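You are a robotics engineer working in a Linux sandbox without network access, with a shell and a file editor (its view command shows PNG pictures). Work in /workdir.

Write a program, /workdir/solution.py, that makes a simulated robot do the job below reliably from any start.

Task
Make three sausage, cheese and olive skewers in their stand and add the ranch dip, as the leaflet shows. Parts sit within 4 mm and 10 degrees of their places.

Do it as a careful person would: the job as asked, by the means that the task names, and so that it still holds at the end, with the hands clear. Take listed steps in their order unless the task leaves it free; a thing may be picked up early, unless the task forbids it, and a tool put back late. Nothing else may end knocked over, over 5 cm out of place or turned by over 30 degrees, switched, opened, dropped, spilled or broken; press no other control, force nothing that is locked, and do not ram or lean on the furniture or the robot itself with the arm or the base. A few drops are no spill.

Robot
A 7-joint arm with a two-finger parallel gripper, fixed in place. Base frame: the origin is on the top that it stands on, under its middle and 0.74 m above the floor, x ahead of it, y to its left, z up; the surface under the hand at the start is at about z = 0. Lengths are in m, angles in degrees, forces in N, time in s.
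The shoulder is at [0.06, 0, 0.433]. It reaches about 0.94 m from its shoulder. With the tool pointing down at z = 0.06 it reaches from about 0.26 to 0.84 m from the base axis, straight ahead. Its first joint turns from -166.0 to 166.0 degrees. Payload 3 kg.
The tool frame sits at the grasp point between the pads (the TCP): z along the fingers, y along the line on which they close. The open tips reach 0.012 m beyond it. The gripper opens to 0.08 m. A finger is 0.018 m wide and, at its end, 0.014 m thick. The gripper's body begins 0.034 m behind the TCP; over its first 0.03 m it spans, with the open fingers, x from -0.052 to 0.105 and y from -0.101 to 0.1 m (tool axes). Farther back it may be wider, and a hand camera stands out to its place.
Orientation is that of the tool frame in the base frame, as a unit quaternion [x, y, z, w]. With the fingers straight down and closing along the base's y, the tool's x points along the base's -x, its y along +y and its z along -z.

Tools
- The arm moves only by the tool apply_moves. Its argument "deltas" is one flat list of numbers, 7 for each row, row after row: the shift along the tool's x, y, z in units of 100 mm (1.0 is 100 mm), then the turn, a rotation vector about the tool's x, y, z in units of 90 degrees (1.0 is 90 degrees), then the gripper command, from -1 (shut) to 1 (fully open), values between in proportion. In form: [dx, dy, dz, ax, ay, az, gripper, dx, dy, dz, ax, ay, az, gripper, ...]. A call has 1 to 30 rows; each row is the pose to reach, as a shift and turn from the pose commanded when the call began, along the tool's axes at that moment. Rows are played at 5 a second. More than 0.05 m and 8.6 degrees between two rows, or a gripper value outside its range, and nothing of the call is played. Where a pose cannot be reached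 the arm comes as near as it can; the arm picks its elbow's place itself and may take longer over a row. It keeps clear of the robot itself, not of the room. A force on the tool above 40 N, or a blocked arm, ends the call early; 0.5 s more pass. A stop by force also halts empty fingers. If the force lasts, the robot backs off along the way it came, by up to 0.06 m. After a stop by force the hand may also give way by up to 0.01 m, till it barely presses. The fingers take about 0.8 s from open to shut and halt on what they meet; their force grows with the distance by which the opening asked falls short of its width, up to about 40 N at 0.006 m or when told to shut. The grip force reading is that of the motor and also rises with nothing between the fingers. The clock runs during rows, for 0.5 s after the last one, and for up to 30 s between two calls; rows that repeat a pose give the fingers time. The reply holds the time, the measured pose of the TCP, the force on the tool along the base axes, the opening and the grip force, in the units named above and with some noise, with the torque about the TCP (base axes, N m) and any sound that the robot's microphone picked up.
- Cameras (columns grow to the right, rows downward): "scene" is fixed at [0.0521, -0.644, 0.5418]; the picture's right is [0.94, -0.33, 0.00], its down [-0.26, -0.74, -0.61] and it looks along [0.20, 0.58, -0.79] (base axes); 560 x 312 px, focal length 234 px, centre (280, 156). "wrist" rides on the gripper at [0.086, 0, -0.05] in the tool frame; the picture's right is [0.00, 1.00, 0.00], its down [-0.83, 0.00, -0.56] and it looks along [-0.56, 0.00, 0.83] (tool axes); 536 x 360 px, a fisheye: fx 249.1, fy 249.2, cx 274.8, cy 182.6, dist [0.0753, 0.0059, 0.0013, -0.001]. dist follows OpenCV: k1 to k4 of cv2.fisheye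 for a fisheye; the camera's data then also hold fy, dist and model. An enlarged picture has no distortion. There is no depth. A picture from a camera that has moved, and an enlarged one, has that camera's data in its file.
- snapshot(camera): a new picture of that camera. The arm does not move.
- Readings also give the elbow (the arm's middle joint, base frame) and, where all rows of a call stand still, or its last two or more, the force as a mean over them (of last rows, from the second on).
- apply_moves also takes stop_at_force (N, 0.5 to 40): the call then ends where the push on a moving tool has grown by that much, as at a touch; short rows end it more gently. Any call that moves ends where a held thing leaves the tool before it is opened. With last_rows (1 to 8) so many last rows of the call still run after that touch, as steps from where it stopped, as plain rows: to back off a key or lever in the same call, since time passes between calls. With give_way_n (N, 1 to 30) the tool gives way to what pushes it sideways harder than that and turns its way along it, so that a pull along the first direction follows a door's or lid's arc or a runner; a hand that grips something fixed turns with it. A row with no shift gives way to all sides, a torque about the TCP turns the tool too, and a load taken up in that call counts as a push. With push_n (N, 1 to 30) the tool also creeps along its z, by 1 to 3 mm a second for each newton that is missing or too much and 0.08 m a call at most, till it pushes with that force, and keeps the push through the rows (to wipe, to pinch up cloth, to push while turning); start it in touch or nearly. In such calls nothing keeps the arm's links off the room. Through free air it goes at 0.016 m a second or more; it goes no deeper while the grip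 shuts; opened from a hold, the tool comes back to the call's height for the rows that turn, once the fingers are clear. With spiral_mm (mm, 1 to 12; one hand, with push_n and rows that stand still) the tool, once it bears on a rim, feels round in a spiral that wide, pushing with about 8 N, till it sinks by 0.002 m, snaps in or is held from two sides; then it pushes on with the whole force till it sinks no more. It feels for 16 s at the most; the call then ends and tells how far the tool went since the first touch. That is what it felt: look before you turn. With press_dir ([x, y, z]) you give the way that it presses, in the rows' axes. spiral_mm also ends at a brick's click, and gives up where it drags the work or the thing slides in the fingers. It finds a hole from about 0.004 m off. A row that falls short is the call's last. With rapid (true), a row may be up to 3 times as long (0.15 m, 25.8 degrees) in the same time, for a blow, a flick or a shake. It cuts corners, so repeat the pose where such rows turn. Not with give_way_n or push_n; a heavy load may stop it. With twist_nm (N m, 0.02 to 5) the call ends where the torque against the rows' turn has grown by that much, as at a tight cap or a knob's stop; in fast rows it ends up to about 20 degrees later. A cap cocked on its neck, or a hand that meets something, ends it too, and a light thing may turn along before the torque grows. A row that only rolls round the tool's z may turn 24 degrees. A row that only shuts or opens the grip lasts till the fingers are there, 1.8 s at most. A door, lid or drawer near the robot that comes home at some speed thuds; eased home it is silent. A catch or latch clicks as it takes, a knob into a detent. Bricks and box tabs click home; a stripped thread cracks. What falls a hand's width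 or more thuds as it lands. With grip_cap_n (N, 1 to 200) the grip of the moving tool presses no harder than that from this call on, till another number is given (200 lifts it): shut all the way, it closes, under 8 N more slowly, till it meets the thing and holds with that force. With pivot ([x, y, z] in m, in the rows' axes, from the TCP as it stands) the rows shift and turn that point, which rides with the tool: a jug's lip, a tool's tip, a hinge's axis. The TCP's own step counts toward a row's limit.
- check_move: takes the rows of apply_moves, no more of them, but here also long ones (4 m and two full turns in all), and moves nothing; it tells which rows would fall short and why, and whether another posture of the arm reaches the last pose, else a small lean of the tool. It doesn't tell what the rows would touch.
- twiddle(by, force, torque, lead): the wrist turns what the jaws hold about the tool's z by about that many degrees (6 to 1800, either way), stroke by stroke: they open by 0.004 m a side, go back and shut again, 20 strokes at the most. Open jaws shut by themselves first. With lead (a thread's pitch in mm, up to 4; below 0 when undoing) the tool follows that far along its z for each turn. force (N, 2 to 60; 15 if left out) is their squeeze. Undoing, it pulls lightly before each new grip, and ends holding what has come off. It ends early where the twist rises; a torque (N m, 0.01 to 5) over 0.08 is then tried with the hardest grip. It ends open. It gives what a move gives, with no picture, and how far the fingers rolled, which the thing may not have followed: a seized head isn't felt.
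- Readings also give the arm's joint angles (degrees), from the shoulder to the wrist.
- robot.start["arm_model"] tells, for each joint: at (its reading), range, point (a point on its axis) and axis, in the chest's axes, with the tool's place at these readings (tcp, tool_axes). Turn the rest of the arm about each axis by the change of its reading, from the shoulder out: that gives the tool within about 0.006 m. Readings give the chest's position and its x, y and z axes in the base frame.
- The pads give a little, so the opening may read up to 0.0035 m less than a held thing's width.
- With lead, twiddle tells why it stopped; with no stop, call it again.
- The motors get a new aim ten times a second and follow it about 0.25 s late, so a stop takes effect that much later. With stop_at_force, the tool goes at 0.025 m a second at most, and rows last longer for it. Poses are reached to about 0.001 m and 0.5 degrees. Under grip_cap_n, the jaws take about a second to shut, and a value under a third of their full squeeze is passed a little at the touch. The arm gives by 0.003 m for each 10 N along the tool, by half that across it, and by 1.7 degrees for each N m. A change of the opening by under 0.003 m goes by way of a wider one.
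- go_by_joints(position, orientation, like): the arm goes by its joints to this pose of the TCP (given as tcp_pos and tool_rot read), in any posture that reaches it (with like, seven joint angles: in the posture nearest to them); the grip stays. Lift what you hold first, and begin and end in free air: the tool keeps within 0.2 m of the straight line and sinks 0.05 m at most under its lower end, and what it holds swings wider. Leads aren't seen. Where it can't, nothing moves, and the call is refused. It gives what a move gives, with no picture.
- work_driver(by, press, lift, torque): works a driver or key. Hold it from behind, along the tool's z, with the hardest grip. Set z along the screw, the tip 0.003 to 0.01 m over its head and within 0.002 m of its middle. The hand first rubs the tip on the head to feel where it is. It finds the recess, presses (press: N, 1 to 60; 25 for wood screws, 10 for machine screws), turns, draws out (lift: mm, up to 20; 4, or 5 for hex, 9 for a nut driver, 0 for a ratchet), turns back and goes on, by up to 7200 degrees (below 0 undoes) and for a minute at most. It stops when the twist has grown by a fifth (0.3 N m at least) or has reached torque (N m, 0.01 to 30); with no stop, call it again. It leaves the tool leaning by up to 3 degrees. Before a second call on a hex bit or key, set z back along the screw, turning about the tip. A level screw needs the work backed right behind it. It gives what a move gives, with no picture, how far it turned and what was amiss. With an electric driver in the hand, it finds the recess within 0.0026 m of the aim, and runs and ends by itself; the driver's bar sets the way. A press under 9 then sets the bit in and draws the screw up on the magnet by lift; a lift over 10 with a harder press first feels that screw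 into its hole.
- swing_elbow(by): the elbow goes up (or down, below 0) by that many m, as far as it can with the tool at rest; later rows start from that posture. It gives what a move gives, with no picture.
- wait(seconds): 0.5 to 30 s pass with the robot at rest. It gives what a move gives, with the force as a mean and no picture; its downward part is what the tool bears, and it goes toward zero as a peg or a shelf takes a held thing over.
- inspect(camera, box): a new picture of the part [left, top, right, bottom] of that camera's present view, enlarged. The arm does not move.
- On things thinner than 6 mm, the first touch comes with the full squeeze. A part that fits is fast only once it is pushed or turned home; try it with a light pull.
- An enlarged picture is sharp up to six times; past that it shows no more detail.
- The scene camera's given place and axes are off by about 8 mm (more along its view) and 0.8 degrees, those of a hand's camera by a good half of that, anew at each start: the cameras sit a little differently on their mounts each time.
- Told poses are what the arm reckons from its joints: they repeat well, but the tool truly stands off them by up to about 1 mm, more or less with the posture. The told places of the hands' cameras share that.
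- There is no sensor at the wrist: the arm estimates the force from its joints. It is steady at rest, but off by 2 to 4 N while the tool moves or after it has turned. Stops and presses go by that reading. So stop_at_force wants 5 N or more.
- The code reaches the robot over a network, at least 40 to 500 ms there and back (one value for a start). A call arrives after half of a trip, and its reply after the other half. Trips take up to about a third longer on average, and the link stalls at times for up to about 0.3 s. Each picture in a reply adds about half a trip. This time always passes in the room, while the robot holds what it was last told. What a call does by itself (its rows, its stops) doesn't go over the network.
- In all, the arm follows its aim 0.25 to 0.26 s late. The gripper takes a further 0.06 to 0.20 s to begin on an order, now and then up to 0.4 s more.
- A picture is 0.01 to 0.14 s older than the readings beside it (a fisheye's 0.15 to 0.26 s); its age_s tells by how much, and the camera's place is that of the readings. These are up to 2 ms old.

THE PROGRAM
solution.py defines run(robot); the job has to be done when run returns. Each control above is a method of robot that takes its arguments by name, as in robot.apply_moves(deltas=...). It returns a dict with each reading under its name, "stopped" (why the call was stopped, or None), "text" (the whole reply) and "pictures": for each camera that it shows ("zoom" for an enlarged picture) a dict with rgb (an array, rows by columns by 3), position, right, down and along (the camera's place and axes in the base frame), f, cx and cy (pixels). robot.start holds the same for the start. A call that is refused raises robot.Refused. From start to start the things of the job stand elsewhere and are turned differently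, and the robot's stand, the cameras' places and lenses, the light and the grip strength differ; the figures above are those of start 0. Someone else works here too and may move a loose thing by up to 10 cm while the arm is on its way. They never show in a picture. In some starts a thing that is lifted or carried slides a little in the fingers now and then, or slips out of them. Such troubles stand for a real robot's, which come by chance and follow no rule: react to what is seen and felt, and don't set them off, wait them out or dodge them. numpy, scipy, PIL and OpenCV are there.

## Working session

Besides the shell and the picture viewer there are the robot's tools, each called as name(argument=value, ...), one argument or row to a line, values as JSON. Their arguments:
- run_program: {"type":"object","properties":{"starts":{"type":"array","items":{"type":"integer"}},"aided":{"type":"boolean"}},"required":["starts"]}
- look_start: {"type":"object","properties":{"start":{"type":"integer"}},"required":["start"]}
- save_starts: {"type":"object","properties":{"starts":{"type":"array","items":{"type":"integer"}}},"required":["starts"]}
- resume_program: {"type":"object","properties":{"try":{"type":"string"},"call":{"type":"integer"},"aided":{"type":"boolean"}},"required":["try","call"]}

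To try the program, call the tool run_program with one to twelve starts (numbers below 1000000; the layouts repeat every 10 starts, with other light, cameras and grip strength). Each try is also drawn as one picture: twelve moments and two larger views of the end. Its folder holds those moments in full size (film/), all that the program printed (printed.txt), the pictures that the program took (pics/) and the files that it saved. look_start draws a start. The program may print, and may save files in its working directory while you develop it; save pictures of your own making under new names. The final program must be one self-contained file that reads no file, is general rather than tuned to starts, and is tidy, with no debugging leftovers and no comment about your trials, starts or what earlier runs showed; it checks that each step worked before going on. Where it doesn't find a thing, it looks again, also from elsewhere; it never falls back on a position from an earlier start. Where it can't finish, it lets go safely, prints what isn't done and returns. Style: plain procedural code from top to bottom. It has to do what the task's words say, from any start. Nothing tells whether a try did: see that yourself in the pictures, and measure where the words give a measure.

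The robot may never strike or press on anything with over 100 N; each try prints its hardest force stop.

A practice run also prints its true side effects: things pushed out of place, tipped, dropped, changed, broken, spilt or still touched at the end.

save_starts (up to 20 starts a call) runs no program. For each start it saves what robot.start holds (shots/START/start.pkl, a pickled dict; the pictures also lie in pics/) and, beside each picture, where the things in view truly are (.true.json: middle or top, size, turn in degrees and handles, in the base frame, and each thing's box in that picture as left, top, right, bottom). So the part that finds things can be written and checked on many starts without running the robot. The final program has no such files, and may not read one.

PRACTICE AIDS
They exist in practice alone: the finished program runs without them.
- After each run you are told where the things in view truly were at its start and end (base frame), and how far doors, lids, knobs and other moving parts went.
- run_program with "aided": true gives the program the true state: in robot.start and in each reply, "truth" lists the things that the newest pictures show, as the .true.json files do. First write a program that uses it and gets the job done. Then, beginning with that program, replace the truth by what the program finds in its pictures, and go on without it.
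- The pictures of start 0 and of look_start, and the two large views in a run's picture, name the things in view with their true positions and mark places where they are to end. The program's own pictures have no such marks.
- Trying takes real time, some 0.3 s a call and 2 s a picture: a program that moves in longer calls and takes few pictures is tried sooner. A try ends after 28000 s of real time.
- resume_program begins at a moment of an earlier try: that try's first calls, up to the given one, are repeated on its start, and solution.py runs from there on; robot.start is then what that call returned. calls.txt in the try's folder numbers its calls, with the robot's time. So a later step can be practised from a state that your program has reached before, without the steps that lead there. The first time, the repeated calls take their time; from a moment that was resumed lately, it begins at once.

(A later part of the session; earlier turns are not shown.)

```bash
cd /workdir && cat src/d_motion.py
```

```text
# ---------------------------------------------------------------- room to move
# A thing has a kind, a pose and a base: the stand or the rest that it sits in, or None.

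def make_skins():
    skins = {kind: SHAPES[kind][::3, :3] for kind in FOOD + ("pot",)}
    skins.update({kind: box_skin(-np.array(SIZE[kind]) / 2, np.array(SIZE[kind]) / 2, 0.008) for kind in ("stand", "rest")})
    skins["pick"] = np.vstack([circle(4)[0] * (0.003 + 0.025 * z) + z * UP for z in np.linspace(-0.0525, 0.0525, 22)])
    return skins


SKINS = make_skins()
HAND_SKIN = np.vstack([box_skin(low, high, 0.02) for low, high in HAND])


def corners(kind, pose, margin=0.0):
    half = np.array(SIZE[kind]) / 2 + margin
    return carry(pose, box_corners(-half, half))


def obstacles(*without):
    return np.vstack([np.zeros((0, 3))] + [carry(thing.pose, SKINS[thing.kind]) for thing in world.things
                                          if all(thing is not other for other in (arm.load, *without))])


def wrist_centre(pose):
    flange = backed(pose, 0.21)[0]
    inward = SHOULDER - flange
    return flange + 0.088 * unit(inward - (inward @ pose[1][:, 2]) * pose[1][:, 2])


def reach_margin(pose):
    """How far the wrist is from being too near to the shoulder or too far from it."""
    stretch = np.linalg.norm(wrist_centre(pose) - SHOULDER)
    return min(stretch - 0.21, 0.70 - stretch)


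def gaps(pose, opening, points, loaded=False):
    """Distances from each part of the hand, and from its load if asked, to the points and to the room."""
    points = points[np.linalg.norm(points - backed(pose, 0.08)[0], axis=1) < 0.22]
    found = list(box_distances(carry(undo(pose), points), HAND + finger_boxes(opening)))
    body, tips = carry(pose, HAND_SKIN), carry(pose, finger_tips(opening))
    if loaded:
        load, half = chain(pose, arm.held), np.array(SIZE[arm.load.kind]) / 2
        found += list(box_distances(carry(undo(load), points), [(-half, half)]))
        tips = np.vstack([tips, corners(arm.load.kind, load)])
        found.append(tips[:, 2].min() - PLATE_HEIGHT)
    found += list(box_distances(np.vstack([body, tips]), ROBOT_BASE))
    body = np.vstack([body, wrist_centre(pose) + box_corners([-0.05] * 3, [0.05] * 3)])
    every = np.vstack([body, tips])
    return np.array(found + [
        body[:, 2].min() - PLATE_HEIGHT,
        np.maximum(wall_distance(tips, "flat"), 4 * (tips[:, 2] - PLATE_HEIGHT)).min(),
        np.maximum(wall_distance(every, "low"), every[:, 2] - CLUTTER_HEIGHT).min(),
        (wall_distance(every) * np.sin(LEAFLET_LEAN) + every[:, 2] * np.cos(LEAFLET_LEAN)).min() - 0.004,
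        max((wall_distance(every) + 0.1 * every[:, 2]).min() / 3 + 0.01, 0.008)])


def strain(poses, opening, points):
    """How awkward these poses of one orientation are; infinite where the hand does not fit or reach."""
    _, _, _, yaw, tilt, roll = to_polar(poses[0])
    margin, least = min(reach_margin(pose) for pose in poses), 1.0
    if abs(yaw - 45) > 152 or margin < 0:
        return np.inf
    for pose in poses:
        least = np.minimum(least, gaps(pose, opening, points))
        if least.min() < 0.002:
            return np.inf
    return 3 * np.exp(-least / 0.005).sum() + 2 * np.exp(-margin / 0.012) + 0.5 * ((yaw - 30) / 150) ** 4 + (np.hypot(tilt, roll) / 40) ** 2


# ---------------------------------------------------------------- the arm's posture

def read_model(start):
    model, chest = start["arm_model"], (np.array(start["chest position"]), np.transpose(start["chest axes"]))
    arm.pivots, arm.axes, arm.at = carry(chest, model["point"]), unit(model["axis"] @ chest[1].T), np.array(model["at"])
    position, axes = chain(chest, (np.array(model["tcp"]), np.transpose(model["tool_axes"])))
    arm.tool_at = position, Rotation.from_matrix(axes).as_matrix()
    arm.limits = np.transpose(model["range"]) + [[3], [-2]]
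    arm.limits[:, 4] = -WRIST_FLIP, WRIST_FLIP


def forward(joints):
    """The tool's pose at these joint angles, and how it moves with each of them."""
    pose, pivots, axes = (np.zeros(3), np.eye(3)), [], []
    for pivot, axis, spin in zip(arm.pivots, arm.axes, turn(arm.axes * (joints - arm.at)[:, None])):
        pivots.append(carry(pose, pivot))
        axes.append(pose[1] @ axis)
        pose = chain(pose, (pivot - spin @ pivot, spin))
    pose = chain(pose, arm.tool_at)
    return pose, np.hstack([np.cross(axes, pose[0] - pivots), axes]).T


def follow(joints, path):
    """The joint angles after the path, the joints moving the least; None if one nears its end or the wrist flips."""
    low, high = np.minimum(arm.limits[0], joints - 0.5), np.maximum(arm.limits[1], joints + 0.5)
    pose, rates = forward(joints)
    for goal in path:
        for _ in range(40):
            miss = np.r_[goal[0] - pose[0], np.radians(pose[1] @ turn_vector(pose, goal))]
            size = np.linalg.norm(miss)
            if size < 0.002:
                break
            joints = joints + np.degrees(rates.T @ np.linalg.solve(rates @ rates.T + 1e-4 * np.eye(6), miss / max(1, size / 0.07)))
            pose, rates = forward(joints)
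        if size >= 0.002 or (joints < low).any() or (joints > high).any():
            return None
    return joints


def natural(*path):
    """The joint angles after the path when the arm comes to it from a posture with the elbow up, or None."""
    azimuth, _, _, yaw, _, _ = to_polar(path[0])
    return follow(np.array([azimuth, 15, 0, 130, 0, 45, -yaw]), path)


# ---------------------------------------------------------------- moving

def note(reply):
    arm.pose = np.array(reply["tcp_pos"], float), Rotation.from_quat(reply["tool_rot"]).as_matrix()
    arm.gap, arm.joints = reply["finger_gap"], np.array(reply["joint angles"], float)
    return reply["stopped"]


def check_load(stopped):
    if arm.load and (arm.gap < 0.4 * SIZE[arm.load.kind][0] or "left the tool" in (stopped or "")):
        thing, arm.load = arm.load, None
        thing.pose, thing.failures = upright(np.r_[chain(arm.pose, arm.held)[0][:2], 0.01]), -1
        raise Trouble(f"the {thing.kind} left the fingers")


def rows_for(poses):
    rows, last = [], np.zeros(3)
    for pose in poses:
        vector = turn_vector(arm.aim, pose)
        last = min(vector, vector - 360 * unit(vector), key=lambda v: np.linalg.norm(v - last))
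        rows += [*(10 * (pose[0] - arm.aim[0]) @ arm.aim[1]), *(last / 90), arm.opening / 0.04 - 1]
    return [float(value) for value in rows]


def play(poses, **options):
    """One call through these poses; gives why it was stopped, or None."""
    stopped = note(arm.robot.apply_moves(deltas=rows_for(poses), grip_cap_n=arm.squeeze, **options))
    astray = np.linalg.norm(arm.pose[0] - poses[-1][0]) > 0.003 or np.linalg.norm(turn_vector(arm.pose, poses[-1])) > 1.5
    arm.aim = arm.pose if stopped or astray else between(poses[-1], arm.pose, 0.3)
    check_load(stopped)
    return stopped


def glide(path, step=0.04, **options):
    """Follow the poses with a soft start and stop, by about step in a row."""
    path = [arm.aim] + path
    lengths = [max(np.linalg.norm(b[0] - a[0]) / step, np.linalg.norm(turn_vector(a, b)) / 7, 1e-6) for a, b in zip(path, path[1:])]
    marks = np.r_[0, np.cumsum(lengths)]
    calls = int(np.ceil(marks[-1] / 25))
    for call in range(calls):
        count = int(np.ceil(marks[-1] / calls)) + 2
        speeds = np.minimum(np.minimum(np.arange(count) + 1, count - np.arange(count)) / 3, 1)
        places = np.interp((call + np.cumsum(speeds) / speeds.sum()) * marks[-1] / calls, marks, np.arange(len(path)))
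        poses = [between(path[k], path[k + 1], place - k) for place in places for k in [min(int(place), len(path) - 2)]]
        stopped = play(poses + poses[-1:], **options)
        if stopped:
            return stopped
    return None


def go(*path, step=0.02, **options):
    stopped = glide(list(path), step, **options)
    if stopped or np.linalg.norm(arm.pose[0] - path[-1][0]) > 0.008:
        raise Trouble(f"the hand did not get where it should ({stopped or 'out of reach'})")


def settle(pose, point):
    """Go to the pose, then take out the sideways miss that the arm's friction leaves at this point of the tool."""
    go(pose, step=0.01)
    for _ in range(3):
        miss = carry(pose, point) - carry(arm.pose, point)
        if np.hypot(*miss[:2]) < 0.0005:
            break
        play([shifted(arm.aim, 0.7 * miss)] * 2)


def feel(pose, step=0.002):
    """Creep to the pose; tells whether something was touched on the way."""
    return bool(glide([pose], step, stop_at_force=TOUCH_FORCE))


def grip(opening):
    arm.opening = min(opening, 0.08)
    play([arm.aim] * 3)


def reachable(path):
    every = int(np.ceil(len(path) / 29))
    return "fall short" not in arm.robot.check_move(deltas=rows_for(path[-2::-every][::-1] + path[-1:]))["text"]


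def is_clear(path):
    """Whether the hand and its load keep their distance along the path, or as much of it as they have at its ends."""
    points, opening, loaded = obstacles(), max(arm.gap, arm.opening), arm.load is not None
    first, last = (gaps(pose, opening, points, loaded) for pose in (arm.aim, path[-1]))
    needed = np.r_[np.minimum(np.minimum(first, last) - 0.003, 0.018)[:-1], 0]
    return all((gaps(pose, opening, points, loaded) >= needed).all() for pose in path[1::2] + path[::2])


def holds_pot():
    return arm.load is not None and arm.load.kind == "pot"


def routes(goal):
    """Ways up, round the robot and down to the goal, the lowest first."""
    start, end = to_polar(arm.aim), to_polar(goal)
    for rise in (0, 0.02, 0.04, 0.07, 0.1, 0.14, 0.19, 0.25):
        for pull, slant in ((0, 1), (0.4, 1), (0.4, 0), (0.8, 1), (0.8, 0)):
            stops = [start, start.copy(), end.copy(), end]
            for stop in stops[1:3]:
                stop[1] += pull * (0.4 - stop[1])
                stop[2] = max(start[2], end[2]) + rise
                stop[4:] *= 1 if holds_pot() else slant
            path = []
            for a, b in zip(stops, stops[1:]):
                count = int(np.ceil(np.abs((b - a) / (3, 0.02, 0.02, 8, 6, 6)).max()))
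                path += [from_polar(a + (b - a) * (k + 1) / count) for k in range(count)]
            yield path + [goal]


def travel(goal, then=()):
    """Go to the goal if there is a way to it and the arm can go on through the further poses."""
    if natural(goal, *then) is None:
        return False
    ways = (path for path in routes(goal) if is_clear(path) and follow(arm.joints, path + list(then)) is not None)
    for path in islice(ways, 4):
        if reachable(path + list(then)):
            go(*path, step=0.025 if arm.load else 0.04)
            return True
    return False


def straighten(beyond):
    """Where a joint has drifted more than this from the natural posture, go back to that, as near to here as is clear."""
    for rise in (0, 0.03, 0.06, 0.1, 0.15, 0.2):
        polar = to_polar(arm.aim)
        goal = from_polar(polar + (0, min(8 * rise, 1) * (0.4 - polar[1]), rise, 0, 0, 0))
        joints = natural(goal)
        if joints is None:
            continue
        if rise == 0 and abs(joints - arm.joints).max() < beyond:
            return
        path = [forward(arm.joints + share * (joints - arm.joints))[0] for share in np.linspace(0, 1, 25)]
        if is_clear(path) and not (holds_pot() and max(angle_between(pose[1] @ arm.held[1][:, 2], UP) for pose in path) > 8):
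            orientation = Rotation.from_matrix(goal[1]).as_quat()
            stopped = note(arm.robot.go_by_joints(position=goal[0].tolist(), orientation=orientation.tolist(), like=joints.tolist()))
            arm.aim = arm.pose
            check_load(stopped)
            return
```

```bash
cd /workdir && cat src/e_look.py
```

```text
# ---------------------------------------------------------------- looking

def told_pose(shot):
    return np.array(shot["position"], float), np.column_stack([shot["right"], shot["down"], shot["along"]])


def picture(points=None):
    """A new view: the whole picture, or an enlargement round these points."""
    if points is None:
        shot = arm.robot.snapshot(camera="wrist")["pictures"]["wrist"]
    else:
        pixels, size = project(dict(arm.lens, tool=arm.pose), points), np.array(arm.lens["rgb"].shape[1::-1])
        half = np.clip(np.ptp(pixels, axis=0).max() / 2 + 4, 45, size.min() / 2)
        middle = np.clip((pixels.min(0) + pixels.max(0)) / 2, half, size - half)
        box = [int(round(edge)) for edge in (*(middle - half), *(middle + half))]
        shot = arm.robot.inspect(camera="wrist", box=box)["pictures"]["zoom"]
    return dict(shot, tool=chain(told_pose(shot), undo(arm.told_mount)), gap=arm.gap)


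def look_at(point, distance, yaw=None, tilt=15):
    """Bring the point before the camera, as near to the wished distance, yaw against the azimuth and tilt as may be."""
    yaw = to_polar(arm.aim)[3] if yaw is None else yaw
    points, choices = obstacles(), []
    for turned in np.arange(-90, 181, 15):
        for tilted in (-15, 0, 10, 20, 30, 40):
            for far in (1, 1.25, 1.5):
                axes = tool_axes(heading(point - SHOULDER) + turned, tilted)
                pose = point - axes @ carry(arm.mount, UP * distance * far), axes
                cramped = 3 * np.exp(-max(reach_margin(pose), 0) / 0.025)
                choices.append((abs(turned - yaw) / 40 + abs(tilted - tilt) / 25 + 3 * (far - 1) + cramped, pose))
    for _, pose in sorted(choices, key=lambda choice: choice[0]):
        if reach_margin(pose) > 0.01 and gaps(pose, max(arm.gap, arm.opening), points, arm.load is not None)[:-1].min() > 0.025 and travel(pose):
            return
    raise Trouble("there is no place to look from")


def new_thing(kind, pose, base=None):
    thing = SimpleNamespace(kind=kind, pose=pose, base=base, place=None, failures=0, misses=0, views=[])
    world.things.append(thing)
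    return thing


def forget(thing):
    world.things = [other for other in world.things if other is not thing]


def loose(kind):
    return [thing for thing in world.things if thing.kind == kind and thing.place is None and thing is not arm.load]


def placed(kind, place):
    return next((thing for thing in world.things if thing.kind == kind and thing.place == place), None)


def free_places(kind):
    return [place for place in ((RECESS,) if kind == "pot" else SOCKETS) if not placed(kind, place)]


def seat(kind, place):
    """The pose of a thing that is in its place."""
    foot = {"pick": -SOCKET_DEPTH, "pot": -RECESS_DEPTH, "sausage": 0.0, "cheese": SIZE["sausage"][2],
            "olive": SIZE["sausage"][2] + SIZE["cheese"][2]}[kind]
    return chain(world.stand.pose, upright((place, 0, foot + (SIZE["stand"][2] + SIZE[kind][2]) / 2)))


def rest_seat(x):
    return chain(world.rest.pose, upright((x, 0, (SIZE["rest"][2] + SIZE["pick"][2]) / 2 - REST_DEPTH)))


def move_block(block, pose):
    for thing in world.things:
        if thing.base is block:
            thing.pose = chain(pose, chain(undo(block.pose), thing.pose))
    block.pose = pose


def sweep(azimuths):
    views = []
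    for azimuth in azimuths:
        start, end = to_polar(arm.aim), np.array([azimuth, 0.39, 0.33, 0, 26, 0])
        raised = np.r_[start[:2], max(start[2], end[2]), start[3:]]
        go(*[from_polar(start + (raised - start) * share) for share in np.linspace(0, 1, 4)],
           *[from_polar(raised + (end - raised) * share) for share in np.linspace(0, 1, 20)], step=0.04)
        views.append(picture())
    return views


def spot_all(views, blocks):
    """Map the room and list the likely places of these blocks and the other things; tells whether there are enough."""
    world.table_colour = table_colour(views)
    for view in views:
        view.pop("tones", None)
    map_room(views)
    world.things, enough = [], True
    for kind in blocks:
        found = spot_block(kind, views, (0, 0), 0.8)
        good = found is not None and found[1] > 0.3
        setattr(world, kind, new_thing(kind, found[0]) if good else None)
        enough &= good
    for x in REST_HOLES if world.rest else ():
        new_thing("pick", rest_seat(x), world.rest)
    for kind in FOOD + ("pot",):
        found = [place for place, score in spot_round(kind, views, (0, 0), 0.85) if score > 0.5 and wall_distance(place, "low") > 0]
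        for place in found[:5]:
            new_thing(kind, upright(place))
        enough &= len(found) >= (1 if kind == "pot" else 3)
    return enough


def survey():
    """Look over the table on both sides of the hand, and farther round while things are missing."""
    middle = np.clip(to_polar(arm.aim)[0], -50, 50)
    side = 1 if middle < 0 else -1
    views = sweep(middle + side * np.arange(-75, 76, 25))
    if not spot_all(views, ("stand", "rest")):
        views += sweep(side * np.arange(side * middle + 100, 131, 25))
        spot_all(views, ("stand", "rest"))
    if world.stand is None:
        raise Trouble("the stand was not found")
    world.azimuths, world.missed = sorted(to_polar(view["tool"])[0] for view in views), world.stand.pose[0]
    return views


def calibrate():
    """Find the camera's true place on the hand from views of the stand all round; tells whether they agree."""
    box, sightings, first = corners("stand", upright((0, 0, 0))), [], world.stand.pose

    def poses_of(change):
        return (chain(arm.told_mount, (change[:3], turn(change[3:6]))),
                (first[0] + change[6:9], turn(change[9:]) @ first[1]))

    def misses(change):
        mount, stand = poses_of(change)
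        seen = [(project(view, carry(stand, box), chain(view["tool"], mount)) - pixels).ravel() / view["f"] / 0.002 for view, pixels in sightings]
        return np.concatenate(seen + [change / (0.005, 0.005, 0.005, 0.6, 0.6, 0.6, 0.1, 0.1, 0.0005, 0.1, 0.1, 30)])

    for yaw, tilt, distance in ((0, 25, 0.26), (-90, 10, 0.24), (-45, 35, 0.22), (45, 0, 0.32), (100, 25, 0.22), (180, 10, 0.25)):
        look_at(world.stand.pose[0], distance, yaw, tilt)
        view = picture(corners("stand", world.stand.pose, 0.012))
        pose, _ = fit(SHAPES["stand"], world.stand.pose, [view], (0.006, 0.006, 0.004), (0, 0, 2))
        pose, support = fit(SHAPES["stand"], pose, [view], 0.0015, (0.6, 0.6, 0.5), rounds=16)
        if support < 0.4:
            return False
        sightings.append(({key: view[key] for key in ("tool", "f", "cx", "cy")}, project(view, carry(pose, box))))
        answer = least_squares(misses, np.zeros(12), x_scale="jac")
        arm.mount, stand = poses_of(answer.x)
        move_block(world.stand, upright(np.r_[stand[0][:2], first[0][2]], heading(stand[1][:, 0])))
    return np.sqrt(np.mean(answer.fun ** 2)) < 1.5


def hide_food(view):
    """Leave out of the view what the load and the food in its place cover."""
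    for thing in world.things:
        if thing.kind != "pick" and (thing.place is not None or thing is arm.load):
            pose = chain(view["tool"], arm.held) if thing is arm.load else thing.pose
            blank_out(free_pixels(view), project(view, corners(thing.kind, pose, 0.002)))
    return view


def measure_block(block):
    """Measure the stand or the rest from where the hand is; tells whether it is still about where it was."""
    view = hide_food(picture(corners(block.kind, block.pose, 0.006)))
    pose, support = fit(SHAPES[block.kind], block.pose, [view], (0.003, 0.003, 0), (0, 0, 1.5), rounds=14)
    if support > 0.33:
        move_block(block, pose)
    return support > 0.33


def find_block(block):
    """Look for the stand or the rest round its last place, from several sides if need be."""
    for yaw, distance in ((None, 0.28), (-60, 0.33), (60, 0.33)):
        look_at(block.pose[0], distance, yaw, 25)
        found = spot_block(block.kind, [picture()], block.pose[0], 0.28)
        if found and found[1] > 0.3:
            yaw = wrap(heading(found[0][1][:, 0]), heading(block.pose[1][:, 0]), 180 if block is world.rest else 360)
            move_block(block, upright(found[0][0], yaw))
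            if measure_block(block):
                return
    raise Trouble(f"the {block.kind} was not found")


def add_spotted(view, centre, half):
    """Take in the food and the pot that the view shows round the centre; gives the things that it shows."""
    view, shown = hide_food(view), []
    for kind in FOOD + ("pot",):
        for place, score in spot_round(kind, [view], centre, half):
            known = [thing for thing in loose(kind) if apart(thing.pose[0], place) < 0.019 and score > 0.35]
            if known:
                known[0].pose = np.r_[place[:2], known[0].pose[0][2]], known[0].pose[1]
                shown.append(known[0])
            elif score > 0.5 and wall_distance(place, "low") > 0 and free_places(kind):
                shown.append(new_thing(kind, upright(place)))
    return shown


def floor_height(point):
    for block in (world.stand, world.rest):
        if block and (abs(carry(undo(block.pose), point)) < np.array(SIZE[block.kind]) / 2)[:2].all():
            return SIZE[block.kind][2]
    return PLATE_HEIGHT if wall_distance(point, "flat") < 0 else 0.0


def standing(pose):
    return abs(pose[1][2, 2]) > 0.7


def turn_doubts(kind, pose, doubt):
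    """How a thing on a level floor may be turned about its own axes."""
    if standing(pose):
        return 0, 0, doubt if kind == "cheese" else 0
    return doubt, min(doubt, 7) if kind == "olive" else 0, 0


def has_hole(pose, normal, view):
    """Whether the view shows the hole on that face of a cheese cube."""
    face = pose[0] + normal * SIZE["cheese"][2] / 2, turn_onto(UP, normal)
    return fit(SHAPES["hole"], face, [view], 0.0003, rounds=6)[1] > 0.4


def lying_cheese(pose):
    """The pose of a cube whose top has no hole, from a look at one of its sides."""
    sides = [level(heading(pose[1][:, 1]) + more) for more in range(0, 360, 90)]
    look_at(pose[0], 0.17, wrap(heading(sides[0]) - heading(pose[0] - SHOULDER), to_polar(arm.aim)[3], 90), -15)
    view = picture(corners("cheese", pose, 0.004))
    side = max(sides, key=lambda normal: normal @ (camera_pose(view)[0] - pose[0]))
    pose, _ = fit(SHAPES["cheese"], pose, [view], 0.001, (0, 0, 1))
    return pose[0], turn(UP * (heading(side) + (0 if has_hole(pose, side, view) else 90))) @ turn([0, 90, 0])


def measure_piece(thing):
    """Measure a piece of food or the pot, standing or on its side; tells whether it is there."""
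    kind, view = thing.kind, picture(corners(thing.kind, thing.pose, 0.008))
    spot, camera = np.r_[thing.pose[0][:2], 0.038 if kind == "pot" else 0.015], camera_pose(view)[0]
    stances = [(turn(UP * yaw), SIZE[kind][2]) for yaw in ((0, 22, 45, 67) if kind == "cheese" else (0,))]
    if kind in ("sausage", "olive"):
        stances += [(turn(UP * yaw) @ turn([0, 90, 0]), SIZE[kind][0]) for yaw in range(0, 180, 30)]
    fits = []
    for axes, height in stances:
        share = (floor_height(spot) + height / 2 - spot[2]) / (camera[2] - spot[2])
        pose = (np.r_[spot[:2], height / 2 + floor_height(spot)] if kind == "pot" else spot + share * (camera - spot)), axes
        fits.append(fit(SHAPES[kind], pose, [view], (0.004, 0.004, 0.003), turn_doubts(kind, pose, 15)))
    pose = max(fits, key=lambda found: found[1])[0]
    pose, support = fit(SHAPES[kind], pose, [view], 0.001, turn_doubts(kind, pose, 2))
    if support > 0.4:
        thing.pose, thing.views = pose, [view]
        if kind == "cheese" and not has_hole(pose, UP, view):
            thing.pose = lying_cheese(pose)
    return support > 0.4


def fit_pick(pose, views):
    """Fit the upper part of a pick that stands in a hole, and may lean in it."""
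    pose, _ = fit(SHAPES["tip"], pose, views, (0.0004, 0.0004, 0), (2.2, 2.2, 0), UP * -0.042, rounds=16)
    return fit(SHAPES["tip"], pose, views, (0.0003, 0.0003, 0), (0.3, 0.3, 0), UP * -0.042)


def pick_picture(pose):
    return picture(carry(pose, box_corners((-0.008, -0.008, 0.008), (0.008, 0.008, 0.056))))


def end_pictures(pose):
    return [picture(carry(pose, UP * np.c_[[z - 0.012, z + 0.012]])) for z in (-0.056, 0.0485)]


def measure_held():
    """Measure how the load sits in the fingers; it may have slid and turned in them."""
    kind, pose = arm.load.kind, chain(arm.pose, arm.held)
    if kind == "pick":
        shape, views = SHAPES["ends"], end_pictures(pose)
        close = (0.0005, 0.0005, 0.0003), (0.7, 1, 0)
        others = [(backed(arm.held, by), 0.0005 + 0.0025 * abs(arm.held[1][:, 2]), (0.7, 4, 0)) for by in (-0.006, 0, 0.006, 0.013, 0.02)]
    else:
        shape, views = SHAPES[kind], [picture(corners(kind, pose, 0.005))]
        spin = 1 if kind == "cheese" else 0
        close = (0.001, 0.0007, 0.001), (1, 2, 3 * spin)
        others = [(arm.held, (0.004, 0.001, 0.004), (4, 12, 15 * spin))]
    fits = [fit(shape, start, views, shift, tilt, carry(undo(start), UP * 0.003), True, 14) for start, shift, tilt in [(arm.held, *close)] + others]
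    pose, support = max(fits, key=lambda found: found[1] + 0.04 * (found is fits[0]))
    if support < 0.25:
        raise Trouble(f"the {kind} could not be made out in the fingers")
    arm.held = fit(shape, pose, views, *close, carry(undo(pose), UP * 0.003), True)[0]


def search(kind):
    """Look round where a thing of this kind was last known, then over the whole table."""
    for yaw in (-45, 60):
        look_at(world.missed, 0.3, yaw, 25)
        add_spotted(picture(), world.missed, 0.3)
        if loose(kind):
            return
    for view in sweep(world.azimuths):
        add_spotted(view, camera_pose(view)[0], 0.4)
    if not loose(kind):
        raise Trouble(f"no further {kind} was found")


def find_piece(kind):
    """The next loose thing of this kind, measured from close by."""
    for _ in range(8):
        if not loose(kind):
            search(kind)
        thing = min(loose(kind), key=lambda t: t.failures + apart(t.pose[0], arm.pose[0]))
        tries = max(thing.failures, 0)
        thing.failures = tries + 1
        look_at(thing.pose[0], 0.18, (0, 90, -60)[tries % 3], 10)
        if not any(shown is thing for shown in add_spotted(picture(), thing.pose[0], 0.16)):
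            world.missed = thing.pose[0]
            forget(thing)
        elif measure_piece(thing):
            return thing
    raise Trouble(f"no {kind} could be made out")


def measure_fallen(thing, views):
    """Measure a lying or leaning pick from both sides and tell its point from its foot; tells whether it is there."""
    pose, close = fit(SHAPES["pick"], thing.pose, views, 0.002, (2, 2, 0))[0], []
    for side in (90, -90):
        look_at(pose[0], 0.19, wrap(heading(pose[1][:, 2]) + side - heading(pose[0] - SHOULDER), 45), 10)
        close.append(picture(carry(pose, UP * np.c_[[-0.072, 0.072]])))
    pose, _ = fit(SHAPES["pick"], pose, views + close, 0.001, (1, 1, 0))
    tried = []
    for turned in (pose, chain(pose, (np.zeros(3), turn([0, 180, 0])))):
        slides = [fit(SHAPES["ends"], backed(turned, by), close, 0) for by in np.arange(-0.02, 0.02, 0.0005)]
        tried.append(fit(SHAPES["ends"], max(slides, key=lambda found: found[1])[0], close, 0.0005, (0.5, 0.5, 0)))
    thing.pose, support = fit(SHAPES["pick"], max(tried, key=lambda found: found[1])[0], close, 0.0003, (0.3, 0.3, 0))
    thing.views = close
    return support > 0.25


def find_fallen(thing):
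    """Look for a pick round the place where it was lost, then farther off."""
    lost = thing.pose
    for centre in lost[0] * (1, 1, 0) + np.array([np.zeros(3)] + [0.22 * level(angle) for angle in range(0, 360, 60)]):
        if 0.15 < apart(centre, SHOULDER) < 0.7:
            views = []
            for yaw, tilt in ((-60, 10), (0, 30), (60, 10), (180, 10)):
                look_at(centre, 0.28, yaw, tilt)
                views.append(picture())
            thing.pose, score = spot_fallen(views, centre, 0.17)
            if score > 0.62 and measure_fallen(thing, views):
                return thing
            thing.pose = lost
    raise Trouble("the fallen pick was not found")


def measure_in_rest(thing):
    """Measure a pick in the hole of the rest that it is nearest to; tells whether it is there."""
    hole = min(REST_HOLES, key=lambda x: apart(rest_seat(x)[0], thing.pose[0]))
    for yaw in (0, 90, -60):
        look_at(rest_seat(hole)[0] + UP * 0.02, 0.17, yaw, 5)
        if measure_block(world.rest):
            thing.views = [pick_picture(rest_seat(hole))]
            pose, support = fit_pick(rest_seat(hole), thing.views)
            if support > 0.25:
                thing.pose, thing.base = pose, world.rest
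                return True
        find_block(world.rest)
    return False


def find_pick():
    """The next pick, in the rest or fallen, measured from close by."""
    if not loose("pick"):
        raise Trouble("no further pick was found")
    thing = min(loose("pick"), key=lambda t: t.failures - apart(t.pose[0], SHOULDER))
    over_hole = world.rest and standing(thing.pose) and min(apart(rest_seat(x)[0], thing.pose[0]) for x in REST_HOLES) < 0.008
    thing.failures += 1
    if over_hole and measure_in_rest(thing):
        return thing
    thing.base = None
    return find_fallen(thing)
```

```bash
cd /workdir && cat src/f_task.py
```

```text
# ---------------------------------------------------------------- taking and placing

def placings(thing, held):
    """Ways to put a thing so held in a free place, as (cost, place, tool pose); food may be let go above its seat."""
    kind, points, opening = thing.kind, obstacles(thing), SIZE[thing.kind][0] + 0.01
    tip = seat("pick", 0)[0][2] + SIZE["pick"][2] / 2
    most = tip - 0.004 - seat(kind, 0)[0][2] - SIZE[kind][2] / 2 if kind in FOOD else 0.0
    for place in free_places(kind):
        found = []
        for yaw in range(0, 360, 90 if kind == "cheese" else 15):
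            for flip in (0, 180) if kind in FOOD else (0,):
                pose = chain(chain(seat(kind, place), (np.zeros(3), turn(UP * yaw) @ turn([flip, 0, 0]))), undo(held))
                if pose[1][2, 2] > 0 or kind == "pick" and not PICK_TILTS[0] < to_polar(pose)[4] < PICK_TILTS[1]:
                    continue
                low, drop = -0.001, most
                while drop - low > 0.001:
                    middle = max((low + drop) / 2, 0)
                    low, drop = (low, middle) if gaps(shifted(pose, UP * middle), opening, points).min() > 0.003 else (middle, drop)
                cost = strain([shifted(pose, UP * (drop + rise)) for rise in (0, 0.025, 0.05)], opening, points)
                if cost < np.inf:
                    found.append((cost + drop / 0.02, place, shifted(pose, UP * drop)))
        yield from islice((way for way in sorted(found, key=lambda way: way[0]) if natural(way[2]) is not None), 6)


def has_fallen(thing):
    return thing.kind == "pick" and thing.base is None


def above_floor(pose, opening):
    """The tool's pose, raised where its finger tips would be below the table, a plate or a block."""
    tips = carry(pose, finger_tips(opening))
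    return shifted(pose, UP * max(0, max(floor_height(tip) - tip[2] for tip in tips)))


def grasp_pose(thing, yaw, tilt, shy):
    """The tool's pose for a grasp; shy keeps the finger tips that much higher, or nearer to a pick's point."""
    axes, (width, _, height) = tool_axes(yaw, tilt), SIZE[thing.kind]
    if thing.kind == "pick":
        shaft, hole = carry(thing.pose, UP * np.c_[[height / 2 - 0.022 + shy, (REST_DEPTH - height) / 2]])
        if has_fallen(thing):
            return above_floor((shaft - 0.003 * axes[:, 2], axes), 0)
        return shaft + ((hole - shaft) @ axes[:, 1]) * axes[:, 1] - 0.003 * axes[:, 2], axes
    reach = (finger_tips(0) @ axes[2]).min()
    if standing(thing.pose):
        tips, aside = (0.027 if thing.kind == "pot" else 0.005) - height / 2, 0.0
    else:
        tips, aside = 0.003 - width / 2, -0.003
    centre = thing.pose[0] + aside * level(yaw) - 0.005 * axes[:, 2]
    return np.r_[centre[:2], thing.pose[0][2] + tips + shy - reach], axes


def opening_for(thing, yaw):
    if has_fallen(thing):
        return 0.013 + 0.02 * abs(thing.pose[1][:, 2] @ level(yaw + 90))
    return np.ptp(carry(thing.pose, SKINS[thing.kind]) @ level(yaw + 90)) + (0.02 if thing.base else 0.012)


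def fallen_strain(thing, way, points):
    """How awkward and how shallow this grasp of a fallen pick is; infinite where it cannot be made."""
    pose, axis = grasp_pose(thing, *way), thing.pose[1][:, 2]
    depth = ((thing.pose[0] - carry(pose, finger_tips(0))) @ unit(UP - axis[2] * axis)).max()
    if depth < (0.0005 if abs(way[1]) < 20 else 0.004):
        return np.inf
    cost = strain([shifted(backed(pose, back), UP * 0.003) for back in (0, 0.025, 0.05)], opening_for(thing, way[0]), points)
    cost += (1 + abs(way[1]) / 8) * (depth < 0.004) + abs(wrap(way[0] - heading(axis), period=180)) / 3
    return cost if cost < np.inf and natural(pose) is not None else np.inf


def leaning_poses(thing):
    """Poses of a pick that leans on an edge of the stand or the rest, point up, as (cost of grasping it there, pose)."""
    points, found = obstacles(thing), []
    for block in (world.stand, world.rest):
        (length, width, height), others = SIZE[block.kind], obstacles(thing, block)
        slope = np.degrees(np.arcsin(height / LEAN_LENGTH))
        edges = [(x, -side * width / 2, 90 * side) for x in np.arange(0.015 - length / 2, length / 2, 0.03) for side in (-1, 1)]
        for x, y, inward in edges + [(-length / 2, 0, 0), (length / 2, 0, 180)]:
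            edge = chain(block.pose, upright((x, y, height / 2 + 0.002), inward))
            pose = backed((edge[0], edge[1] @ turn([0, 90 - slope, 0])), LEAN_LENGTH - SIZE["pick"][2] / 2)
            shaft = carry(pose, SKINS["pick"])
            if min(cdist(shaft, others).min(), *(wall_distance(shaft, name).min() for name in world.maps)) > 0.008:
                leaning = SimpleNamespace(kind="pick", pose=pose, base=None)
                found.append((min(fallen_strain(leaning, (heading(pose[1][:, 2]), tilt, 0.002), points) for tilt in (25, 35)), pose))
    return sorted((way for way in found if way[0] < np.inf), key=lambda way: way[0])


def leanings(thing, held, poses):
    """Ways to bring a pick so held to one of these leaning poses, as (cost, tool pose)."""
    points, ways = obstacles(thing), []
    for later, leaning in poses:
        for flip in (0, 180):
            pose = chain(chain(leaning, upright((0, 0, 0), flip)), undo(held))
            raised = above_floor(pose, 0)
            if pose[1][2, 2] < 0 and raised[0][2] < pose[0][2] + 0.004:
                ways.append((later + strain([shifted(raised, UP * rise) for rise in (0.003, 0.04)], 0.014, points), raised))
    return (way for way in sorted(ways, key=lambda way: way[0]) if way[0] < np.inf and natural(way[1]) is not None)


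def held_after(thing, grasp):
    """How the thing will sit in the fingers after this grasp: between the pads, and turned flat against them."""
    position, axes = chain(undo(grasp), thing.pose)
    pinch = position - (position @ axes[:, 2]) * axes[:, 2] if thing.kind == "pick" else position
    reach = (position - pinch) @ axes[:, 2]
    if thing.kind != "cheese":
        sideways = unit(np.cross(axes[:, 2], np.cross([0, 1, 0], axes[:, 2])))
        axes = np.column_stack([np.cross(sideways, axes[:, 2]), sideways, axes[:, 2]])
    nearest = np.argmax(abs(axes[1]))
    if thing.kind != "cheese" or abs(axes[1, nearest]) > 0.99:
        axes = turn_onto(axes[:, nearest] * np.sign(axes[1, nearest]), np.array([0.0, 1.0, 0.0])) @ axes
    return pinch * (1, 0, 1) + reach * axes[:, 2], axes


def fallen_grasps(thing):
    """Ways to grasp a fallen pick, best first: those that lead on to a socket, then to an edge, then to the table."""
    points, poses, ranked = obstacles(thing), leaning_poses(thing)[:10], []
    yaws = heading(thing.pose[1][:, 2]) + np.add.outer((0, 180), (0, 15, -15, 30, -30)).ravel()
    ways = product(yaws, (-25, -12, 0, 12, 25, 35, 45), (0.002, -0.01, -0.025, -0.045, -0.06))
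    for cost, way in sorted((fallen_strain(thing, way, points), way) for way in ways)[:40]:
        if cost < np.inf:
            held = held_after(thing, grasp_pose(thing, *way))
            ahead = next(placings(thing, held), None) or (8 + next(leanings(thing, held, poses), (20,))[0],)
            ranked.append((cost + ahead[0], way))
    return [way for _, way in sorted(ranked)]


def grasps(thing):
    """Ways to grasp the thing as (yaw, tilt, shy), best first, counting how well it can then be put in its place."""
    kind, points, ways, ahead = thing.kind, obstacles(thing), [], {}
    if standing(thing.pose):
        own, turns, tilts = heading(thing.pose[1][:, 0]), range(0, 360, 15), (0, 10, -10, 20, -20, 30, 40)
    else:
        own, turns, tilts = heading(thing.pose[1][:, 2]), (0, 180, -15, 15, 165, 195), (-26, -22, -17, -10)
    for turned in turns:
        askew = abs(wrap(turned, period=90)) if kind == "cheese" or not standing(thing.pose) else 0
        for tilt in tilts:
            for shy in (0, 0.004):
                way = own + turned, tilt, shy
                pose = grasp_pose(thing, *way)
                cost = strain([backed(pose, back) for back in (0, 0.025, 0.05)], opening_for(thing, way[0]), points)
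                if cost < np.inf:
                    ways.append((cost + 400 * shy + (4 + askew / 30 if askew else 0), way))
                    if cost < 1:
                        break
    ranked = []
    for cost, way in islice((found for found in sorted(ways) if natural(grasp_pose(thing, *found[1])) is not None), 40):
        key = way[1:] + (round(way[0] - own) % 90 if kind == "cheese" else 0,)
        if key not in ahead and standing(thing.pose):
            held = chain(undo(grasp_pose(thing, *way)), upright(thing.pose[0], own))
            ahead[key] = next(placings(thing, held), (np.inf,))[0]
        ranked.append((cost + ahead.get(key, way[1] / 3), way))
    return [way for cost, way in sorted(ranked) if cost < np.inf]


def measure_again(thing):
    """Measure the thing once more, from just above it; tells whether it is still there."""
    kind, shape = thing.kind, SHAPES["tip" if thing.base else thing.kind]
    if thing.base:
        views = thing.views + [pick_picture(thing.pose)]
        pose, _ = fit_pick(thing.pose, views)
    else:
        views = thing.views + [picture(corners(kind, thing.pose, 0.004))]
        pose, _ = fit(shape, thing.pose, views, *(((0.0003, 0.0003, 0.0005), (0.3, 0.3, 0)) if kind == "pick" else
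                                                  ((0.001, 0.001, 0.002), turn_doubts(kind, thing.pose, 2))))
    pose, support = fit(shape, pose, views[-1:], (0.0005, 0.0005, 0))
    thing.pose, thing.views = pose if support > 0.25 else thing.pose, []
    return support > 0.25


def take(thing):
    """Grasp a thing that has just been measured, and lift it."""
    kind = thing.kind
    for way in fallen_grasps(thing) if has_fallen(thing) else grasps(thing):
        arm.opening = min(opening_for(thing, way[0]), 0.08)
        if travel(backed(grasp_pose(thing, *way), 0.05), [grasp_pose(thing, *way)]):
            break
    else:
        raise Trouble(f"there is no room to grasp the {kind}")
    if not measure_again(thing):
        raise Trouble(f"the {kind} is not where it was")
    grasp = grasp_pose(thing, *way)
    deepest = shifted(grasp, UP * -0.0012 * has_fallen(thing))
    if glide([backed(grasp, 0.03), deepest], 0.004, stop_at_force=TOUCH_FORCE + 1) and np.linalg.norm(arm.pose[0] - grasp[0]) > 0.003:
        go(backed(grasp, 0.05))
        raise Trouble(f"the hand met something on its way down to the {kind}")
    width, arm.squeeze = arm.opening, FULL_GRIP if kind == "pick" else GENTLE_GRIP
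    grip(0)
    if not 0.4 * SIZE[kind][0] < arm.gap < 1.5 * SIZE[kind][0]:
        grip(width)
        go(backed(grasp, 0.05))
        raise Trouble(f"the fingers missed the {kind}")
    arm.load, arm.held, thing.base = thing, held_after(thing, arm.pose), None
    if kind == "pick":
        go(shifted(arm.aim, UP * 0.045), step=0.008)
    else:
        go(backed(shifted(grasp, UP * 0.003), 0.04), step=0.012)
    measure_held()


def aligned(position):
    """The tool's pose, turned the least, that holds the load upright at this position; cheese is square with the stand."""
    axes = arm.aim[1] @ arm.held[1]
    fix = turn_onto(axes[:, 2] * np.sign(axes[2, 2]), UP)
    if arm.load.kind == "cheese":
        fix = turn(UP * wrap(heading(world.stand.pose[1][:, 0]) - heading(fix @ axes[:, 0]), period=90)) @ fix
    return position - fix @ arm.aim[1] @ arm.held[0], fix @ arm.aim[1]


def lower_end():
    """The middle of the load's lower end, in the tool's frame."""
    side = np.sign((arm.aim[1] @ arm.held[1])[2, 2])
    return carry(arm.held, -side * UP * SIZE[arm.load.kind][2] / 2)


def carry_over():
    """Carry the load over a free place; gives that place and the height above the seat at which to let go."""
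    kind = arm.load.kind
    for _, place, pose in placings(arm.load, arm.held):
        middle = chain(pose, arm.held)[0]
        top = seat("pick", place)[0][2] + SIZE["pick"][2] / 2 + 0.035 if kind in FOOD else SIZE["stand"][2] + 0.025
        if travel(shifted(pose, UP * (top + SIZE[kind][2] / 2 - middle[2])), [pose]):
            if not measure_block(world.stand):
                find_block(world.stand)
                raise Trouble("the stand is not where it was")
            return place, middle[2] - seat(kind, place)[0][2]
    raise Trouble(f"there is no room to put the {kind} in its place")


def measure_opening(name, place):
    """Measure a socket or the recess closely and shift the stand to it."""
    mouth = chain(world.stand.pose, upright((place, 0, SIZE["stand"][2] / 2)))
    pose, support = fit(SHAPES[name], mouth, [hide_food(picture(carry(mouth, 1.2 * SHAPES[name][:, :3])))], (0.001, 0.001, 0))
    if support < 0.25:
        find_block(world.stand)
        raise Trouble(f"the {name} is not where it was")
    move_block(world.stand, shifted(world.stand.pose, pose[0] - mouth[0]))


def load_height(place):
    return chain(arm.pose, arm.held)[0][2] - seat(arm.load.kind, place)[0][2]


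def let_go(opening):
    thing, arm.load = arm.load, None
    thing.pose = chain(arm.pose, arm.held)
    grip(opening)
    return thing


def measure_foot(touch):
    """Measure the held pick again, knowing that its foot was on the stand's top at this pose of the tool."""
    foot = UP * -SIZE["pick"][2] / 2
    pose = chain(touch, arm.held)
    arm.held = backed(arm.held, carry(pose, foot)[2] - SIZE["stand"][2])
    pose = chain(arm.pose, arm.held)
    views = end_pictures(pose)
    pose, _ = fit(SHAPES["ends"], pose, views, (0.002, 0.002, 0), (2, 2, 0), foot, rounds=20)
    pose, support = fit(SHAPES["ends"], pose, views, (0.0004, 0.0004, 0), (0.5, 0.5, 0), foot)
    if support > 0.2:
        arm.held = chain(undo(arm.pose), pose)


def insert_pick():
    """Lower the pick into a socket; where it meets the stand instead, measure it anew and try close by."""
    place, _ = carry_over()
    measure_opening("socket", place)
    measure_held()
    for aside in PECKS:
        mouth = seat("pick", place)[0] + UP * SOCKET_DEPTH + turn(UP * heading(arm.aim[1][:, 1])) @ (*aside, 0)
        if not feel(aligned(mouth + UP * 0.004), 0.004):
            settle(aligned(mouth + UP * 0.004), lower_end())
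            feel(shifted(arm.aim, UP * -(load_height(place) + 0.002)), 0.0015)
        if load_height(place) < SOCKET_DEPTH - 0.008:
            return place
        touch = arm.pose
        go(shifted(arm.aim, UP * 0.025), step=0.008)
        measure_foot(touch)
    raise Trouble("the pick did not go into the socket")


def thread():
    """Lower the food over the point of a pick and on down to its seat."""
    kind = arm.load.kind
    place, drop = carry_over()
    pick, home = placed("pick", place), aligned(seat(kind, place)[0])
    tip, views = carry(pick.pose, UP * SIZE["pick"][2] / 2), []
    for side in (-0.03, 0.03):
        if travel((tip - home[1] @ (0.012, side, 0.058), home[1])):
            views.append(pick_picture(seat("pick", place)))
    pose, support = fit_pick(seat("pick", place), views or [pick_picture(seat("pick", place))])
    if support < 0.25:
        find_block(world.stand)
        raise Trouble("the pick could not be made out")
    pick.pose, tip = pose, carry(pose, UP * SIZE["pick"][2] / 2)
    go(shifted(aligned(tip), UP * (SIZE[kind][2] / 2 + 0.015)))
    measure_held()
    aside = (-0.0015, 0, 0, 0.0015)[arm.load.misses % 4] * level(heading(arm.aim[1][:, 1]) - 90)
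    settle(aligned(tip + aside + UP * (SIZE[kind][2] / 2 + 0.004)), lower_end())
    before, home = arm.aim, aligned(seat(kind, place)[0] + UP * drop)
    if feel(shifted(before, UP * -0.015), 0.0015):
        go(shifted(before, UP * 0.02), step=0.008)
        raise Trouble(f"the {kind} did not go onto the pick")
    glide([shifted(home, UP * min(0.008, arm.aim[0][2] - home[0][2])), home], 0.003, stop_at_force=TOUCH_FORCE)
    return place


def lower_pot():
    place, _ = carry_over()
    measure_opening("recess", place)
    measure_held()
    home = aligned(seat("pot", place)[0])
    settle(shifted(home, UP * (RECESS_DEPTH + 0.003)), lower_end())
    feel(shifted(arm.aim, UP * -(load_height(place) + 0.0005)))
    if load_height(place) > 0.004:
        raise Trouble("the pot did not go into the recess")
    return place


def is_seated(kind, place):
    """Look whether a thing of this kind is in this place, from a second side if need be; gives its pose or None."""
    pose = seat(kind, place)
    for again in (False, True):
        if again:
            look_at(pose[0], 0.17, wrap(to_polar(arm.aim)[3] + 70, 45), 5)
            if not measure_block(world.stand):
                find_block(world.stand)
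            pose = seat(kind, place)
        if kind == "pick":
            found, support = fit_pick(pose, [pick_picture(pose)])
        else:
            found, support = fit(SHAPES[kind], pose, [picture(corners(kind, pose, 0.004))], (0.0015, 0.0015, 0.001), (1, 1, 6 * (kind == "cheese")))
        if support > 0.28:
            return found
    return None


def take_as_placed(thing, place):
    pose = is_seated(thing.kind, place)
    if pose is not None:
        thing.pose, thing.base, thing.place = pose, world.stand, place
    return pose is not None


def deliver():
    """Put the load in a free place, let go, draw back and see that it is there."""
    kind = arm.load.kind
    arm.load.misses += 1
    place = insert_pick() if kind == "pick" else lower_pot() if kind == "pot" else thread()
    thing = let_go(arm.gap + 0.01)
    thing.pose, thing.failures = seat(kind, place), -1
    go(shifted(arm.aim, UP * 0.06), step=0.012)
    if not take_as_placed(thing, place):
        raise Trouble(f"the {kind} is not in its place")


def fell_into_place(kind):
    """Look whether a thing that was lost right over a free place has come to sit in it."""
    for thing in loose(kind):
        for place in free_places(kind):
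            if thing.failures < 0 and apart(thing.pose[0], seat(kind, place)[0]) < 0.015:
                look_at(seat(kind, place)[0], 0.17, None, 5)
                if take_as_placed(thing, place):
                    return True
    return False


def table_spots(thing, held):
    """Ways to put a thing so held on a free spot as (cost, tool pose): a pick level, others as upright as there is room for."""
    kind, points, ways = thing.kind, obstacles(), []
    room = max(SIZE[kind]) / 2 + 0.025
    spots = [SHOULDER * (1, 1, 0) + radius * level(azimuth) for radius in (0.26, 0.32, 0.38, 0.44, 0.5)
             for azimuth in np.arange(world.azimuths[0], world.azimuths[-1], 10)]
    spots = [spot for spot in spots if min(wall_distance(spot, name) for name in world.maps) > room
             and np.hypot(*(points - spot)[:, :2].T).min() > room]
    spots = sorted(spots, key=lambda spot: apart(spot, arm.pose[0]))[:10]
    if kind in FOOD:
        spots += [carry(world.rest.pose, (x, 0, SIZE["rest"][2] / 2)) for x in (-0.02, 0.02)]
    under = np.vstack([carry(held, SHAPES[kind][:, :3]), finger_tips(arm.gap)])
    for tilt in range(-25, 61, 5):
        slope = abs(90 - angle_between(tool_axes(0, tilt) @ held[1][:, 2], UP))
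        lean = 4 * slope if kind == "pick" else 90 - slope
        for spot in spots if lean < 40 else ():
            for yaw in range(-90, 181, 30):
                axes = tool_axes(heading(spot - SHOULDER) + yaw, tilt)
                pose = spot - (axes @ held[0]) * (1, 1, 0) - UP * (under @ axes[2]).min(), axes
                cost = strain([shifted(pose, UP * rise) for rise in (0.001, 0.04)], arm.gap + 0.012, points)
                ways.append((cost + lean / 3 + apart(spot, arm.pose[0]), pose))
    return sorted((way for way in ways if way[0] < np.inf), key=lambda way: way[0])


def set_down():
    """Put the load down so that it can be grasped afresh."""
    thing = arm.load
    ways = list(leanings(thing, arm.held, leaning_poses(thing))) if thing.kind == "pick" else []
    for _, pose in ways[:8] + table_spots(thing, arm.held)[:15]:
        if travel(shifted(pose, UP * 0.04), [pose]):
            if not feel(shifted(pose, UP * 0.008), 0.005):
                feel(shifted(pose, UP * -0.0005), 0.0015)
            let_go(arm.gap + 0.012).failures = -1
            go(shifted(backed(arm.aim, 0.02), UP * 0.01), shifted(backed(arm.aim, 0.02), UP * 0.05), step=0.008)
            return
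    raise Trouble(f"there is no room to put the {thing.kind} down")


# ---------------------------------------------------------------- the job

def begin(robot):
    arm.robot, arm.load, arm.opening, arm.squeeze = robot, None, 0.08, GENTLE_GRIP
    read_model(robot.start)
    note(robot.wait(seconds=0.5))
    arm.aim, arm.lens = arm.pose, robot.snapshot(camera="wrist")["pictures"]["wrist"]
    arm.told_mount = chain(undo(arm.pose), told_pose(arm.lens))
    world.random, world.things = np.random.default_rng(0), []
    world.maps = {name: np.ones((1, 1)) for name in ("tall", "low", "flat")}


def prepare():
    """Survey the table, calibrate the camera and list the things."""
    arm.mount, arm.slack = arm.told_mount, 0.005
    views = survey()
    if not calibrate():
        raise Trouble("the camera could not be calibrated on the stand")
    arm.slack = 0.0012
    spot_all(views, ("rest",))
    world.things.append(world.stand)
    if world.rest is None:
        raise Trouble("the pick rest was not found")


def add_one(kind):
    """Get one more thing of this kind into its place; one that is badly held for that is put down and grasped afresh."""
    for _ in range(4):
        straighten(25)
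        if arm.load is None:
            if fell_into_place(kind):
                return
            take(find_pick() if kind == "pick" else find_piece(kind))
        thing = arm.load
        if thing.misses < 4 and (kind not in FOOD or standing(thing.pose)) and any(placings(thing, arm.held)):
            deliver()
            return
        thing.misses = 0
        set_down()
    raise Trouble(f"no good hold of the {kind} was found")


def withdraw():
    """Put down what is still held and take the hand well clear."""
    if arm.load:
        set_down()
    go(shifted(arm.aim, UP * max(0.25 - arm.aim[0][2], 0)))


def persist(step, *arguments, tries):
    """Do a step; after what goes wrong, draw the hand up from between the things and try again."""
    for attempt in range(tries):
        try:
            if attempt and arm.pose[0][2] < 0.14:
                glide([shifted(arm.aim, UP * 0.04)], 0.008, stop_at_force=15)
            if attempt:
                straighten(15)
            step(*arguments)
            return True
        except (Trouble, arm.robot.Refused) as why:
            print(f"Trouble: {why}.")
    return False


def run(robot):
    begin(robot)
    going = persist(prepare, tries=4)
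    for kind in ORDER:
        while going and free_places(kind):
            going = persist(add_one, kind, tries=14)
    persist(withdraw, tries=3)
    missing = [f"{len(free_places(kind))} {kind}" for kind in ORDER if free_places(kind)]
    print("Not in place: " + ", ".join(missing) + "." if missing else "The three skewers and the dip are in the stand.")
```

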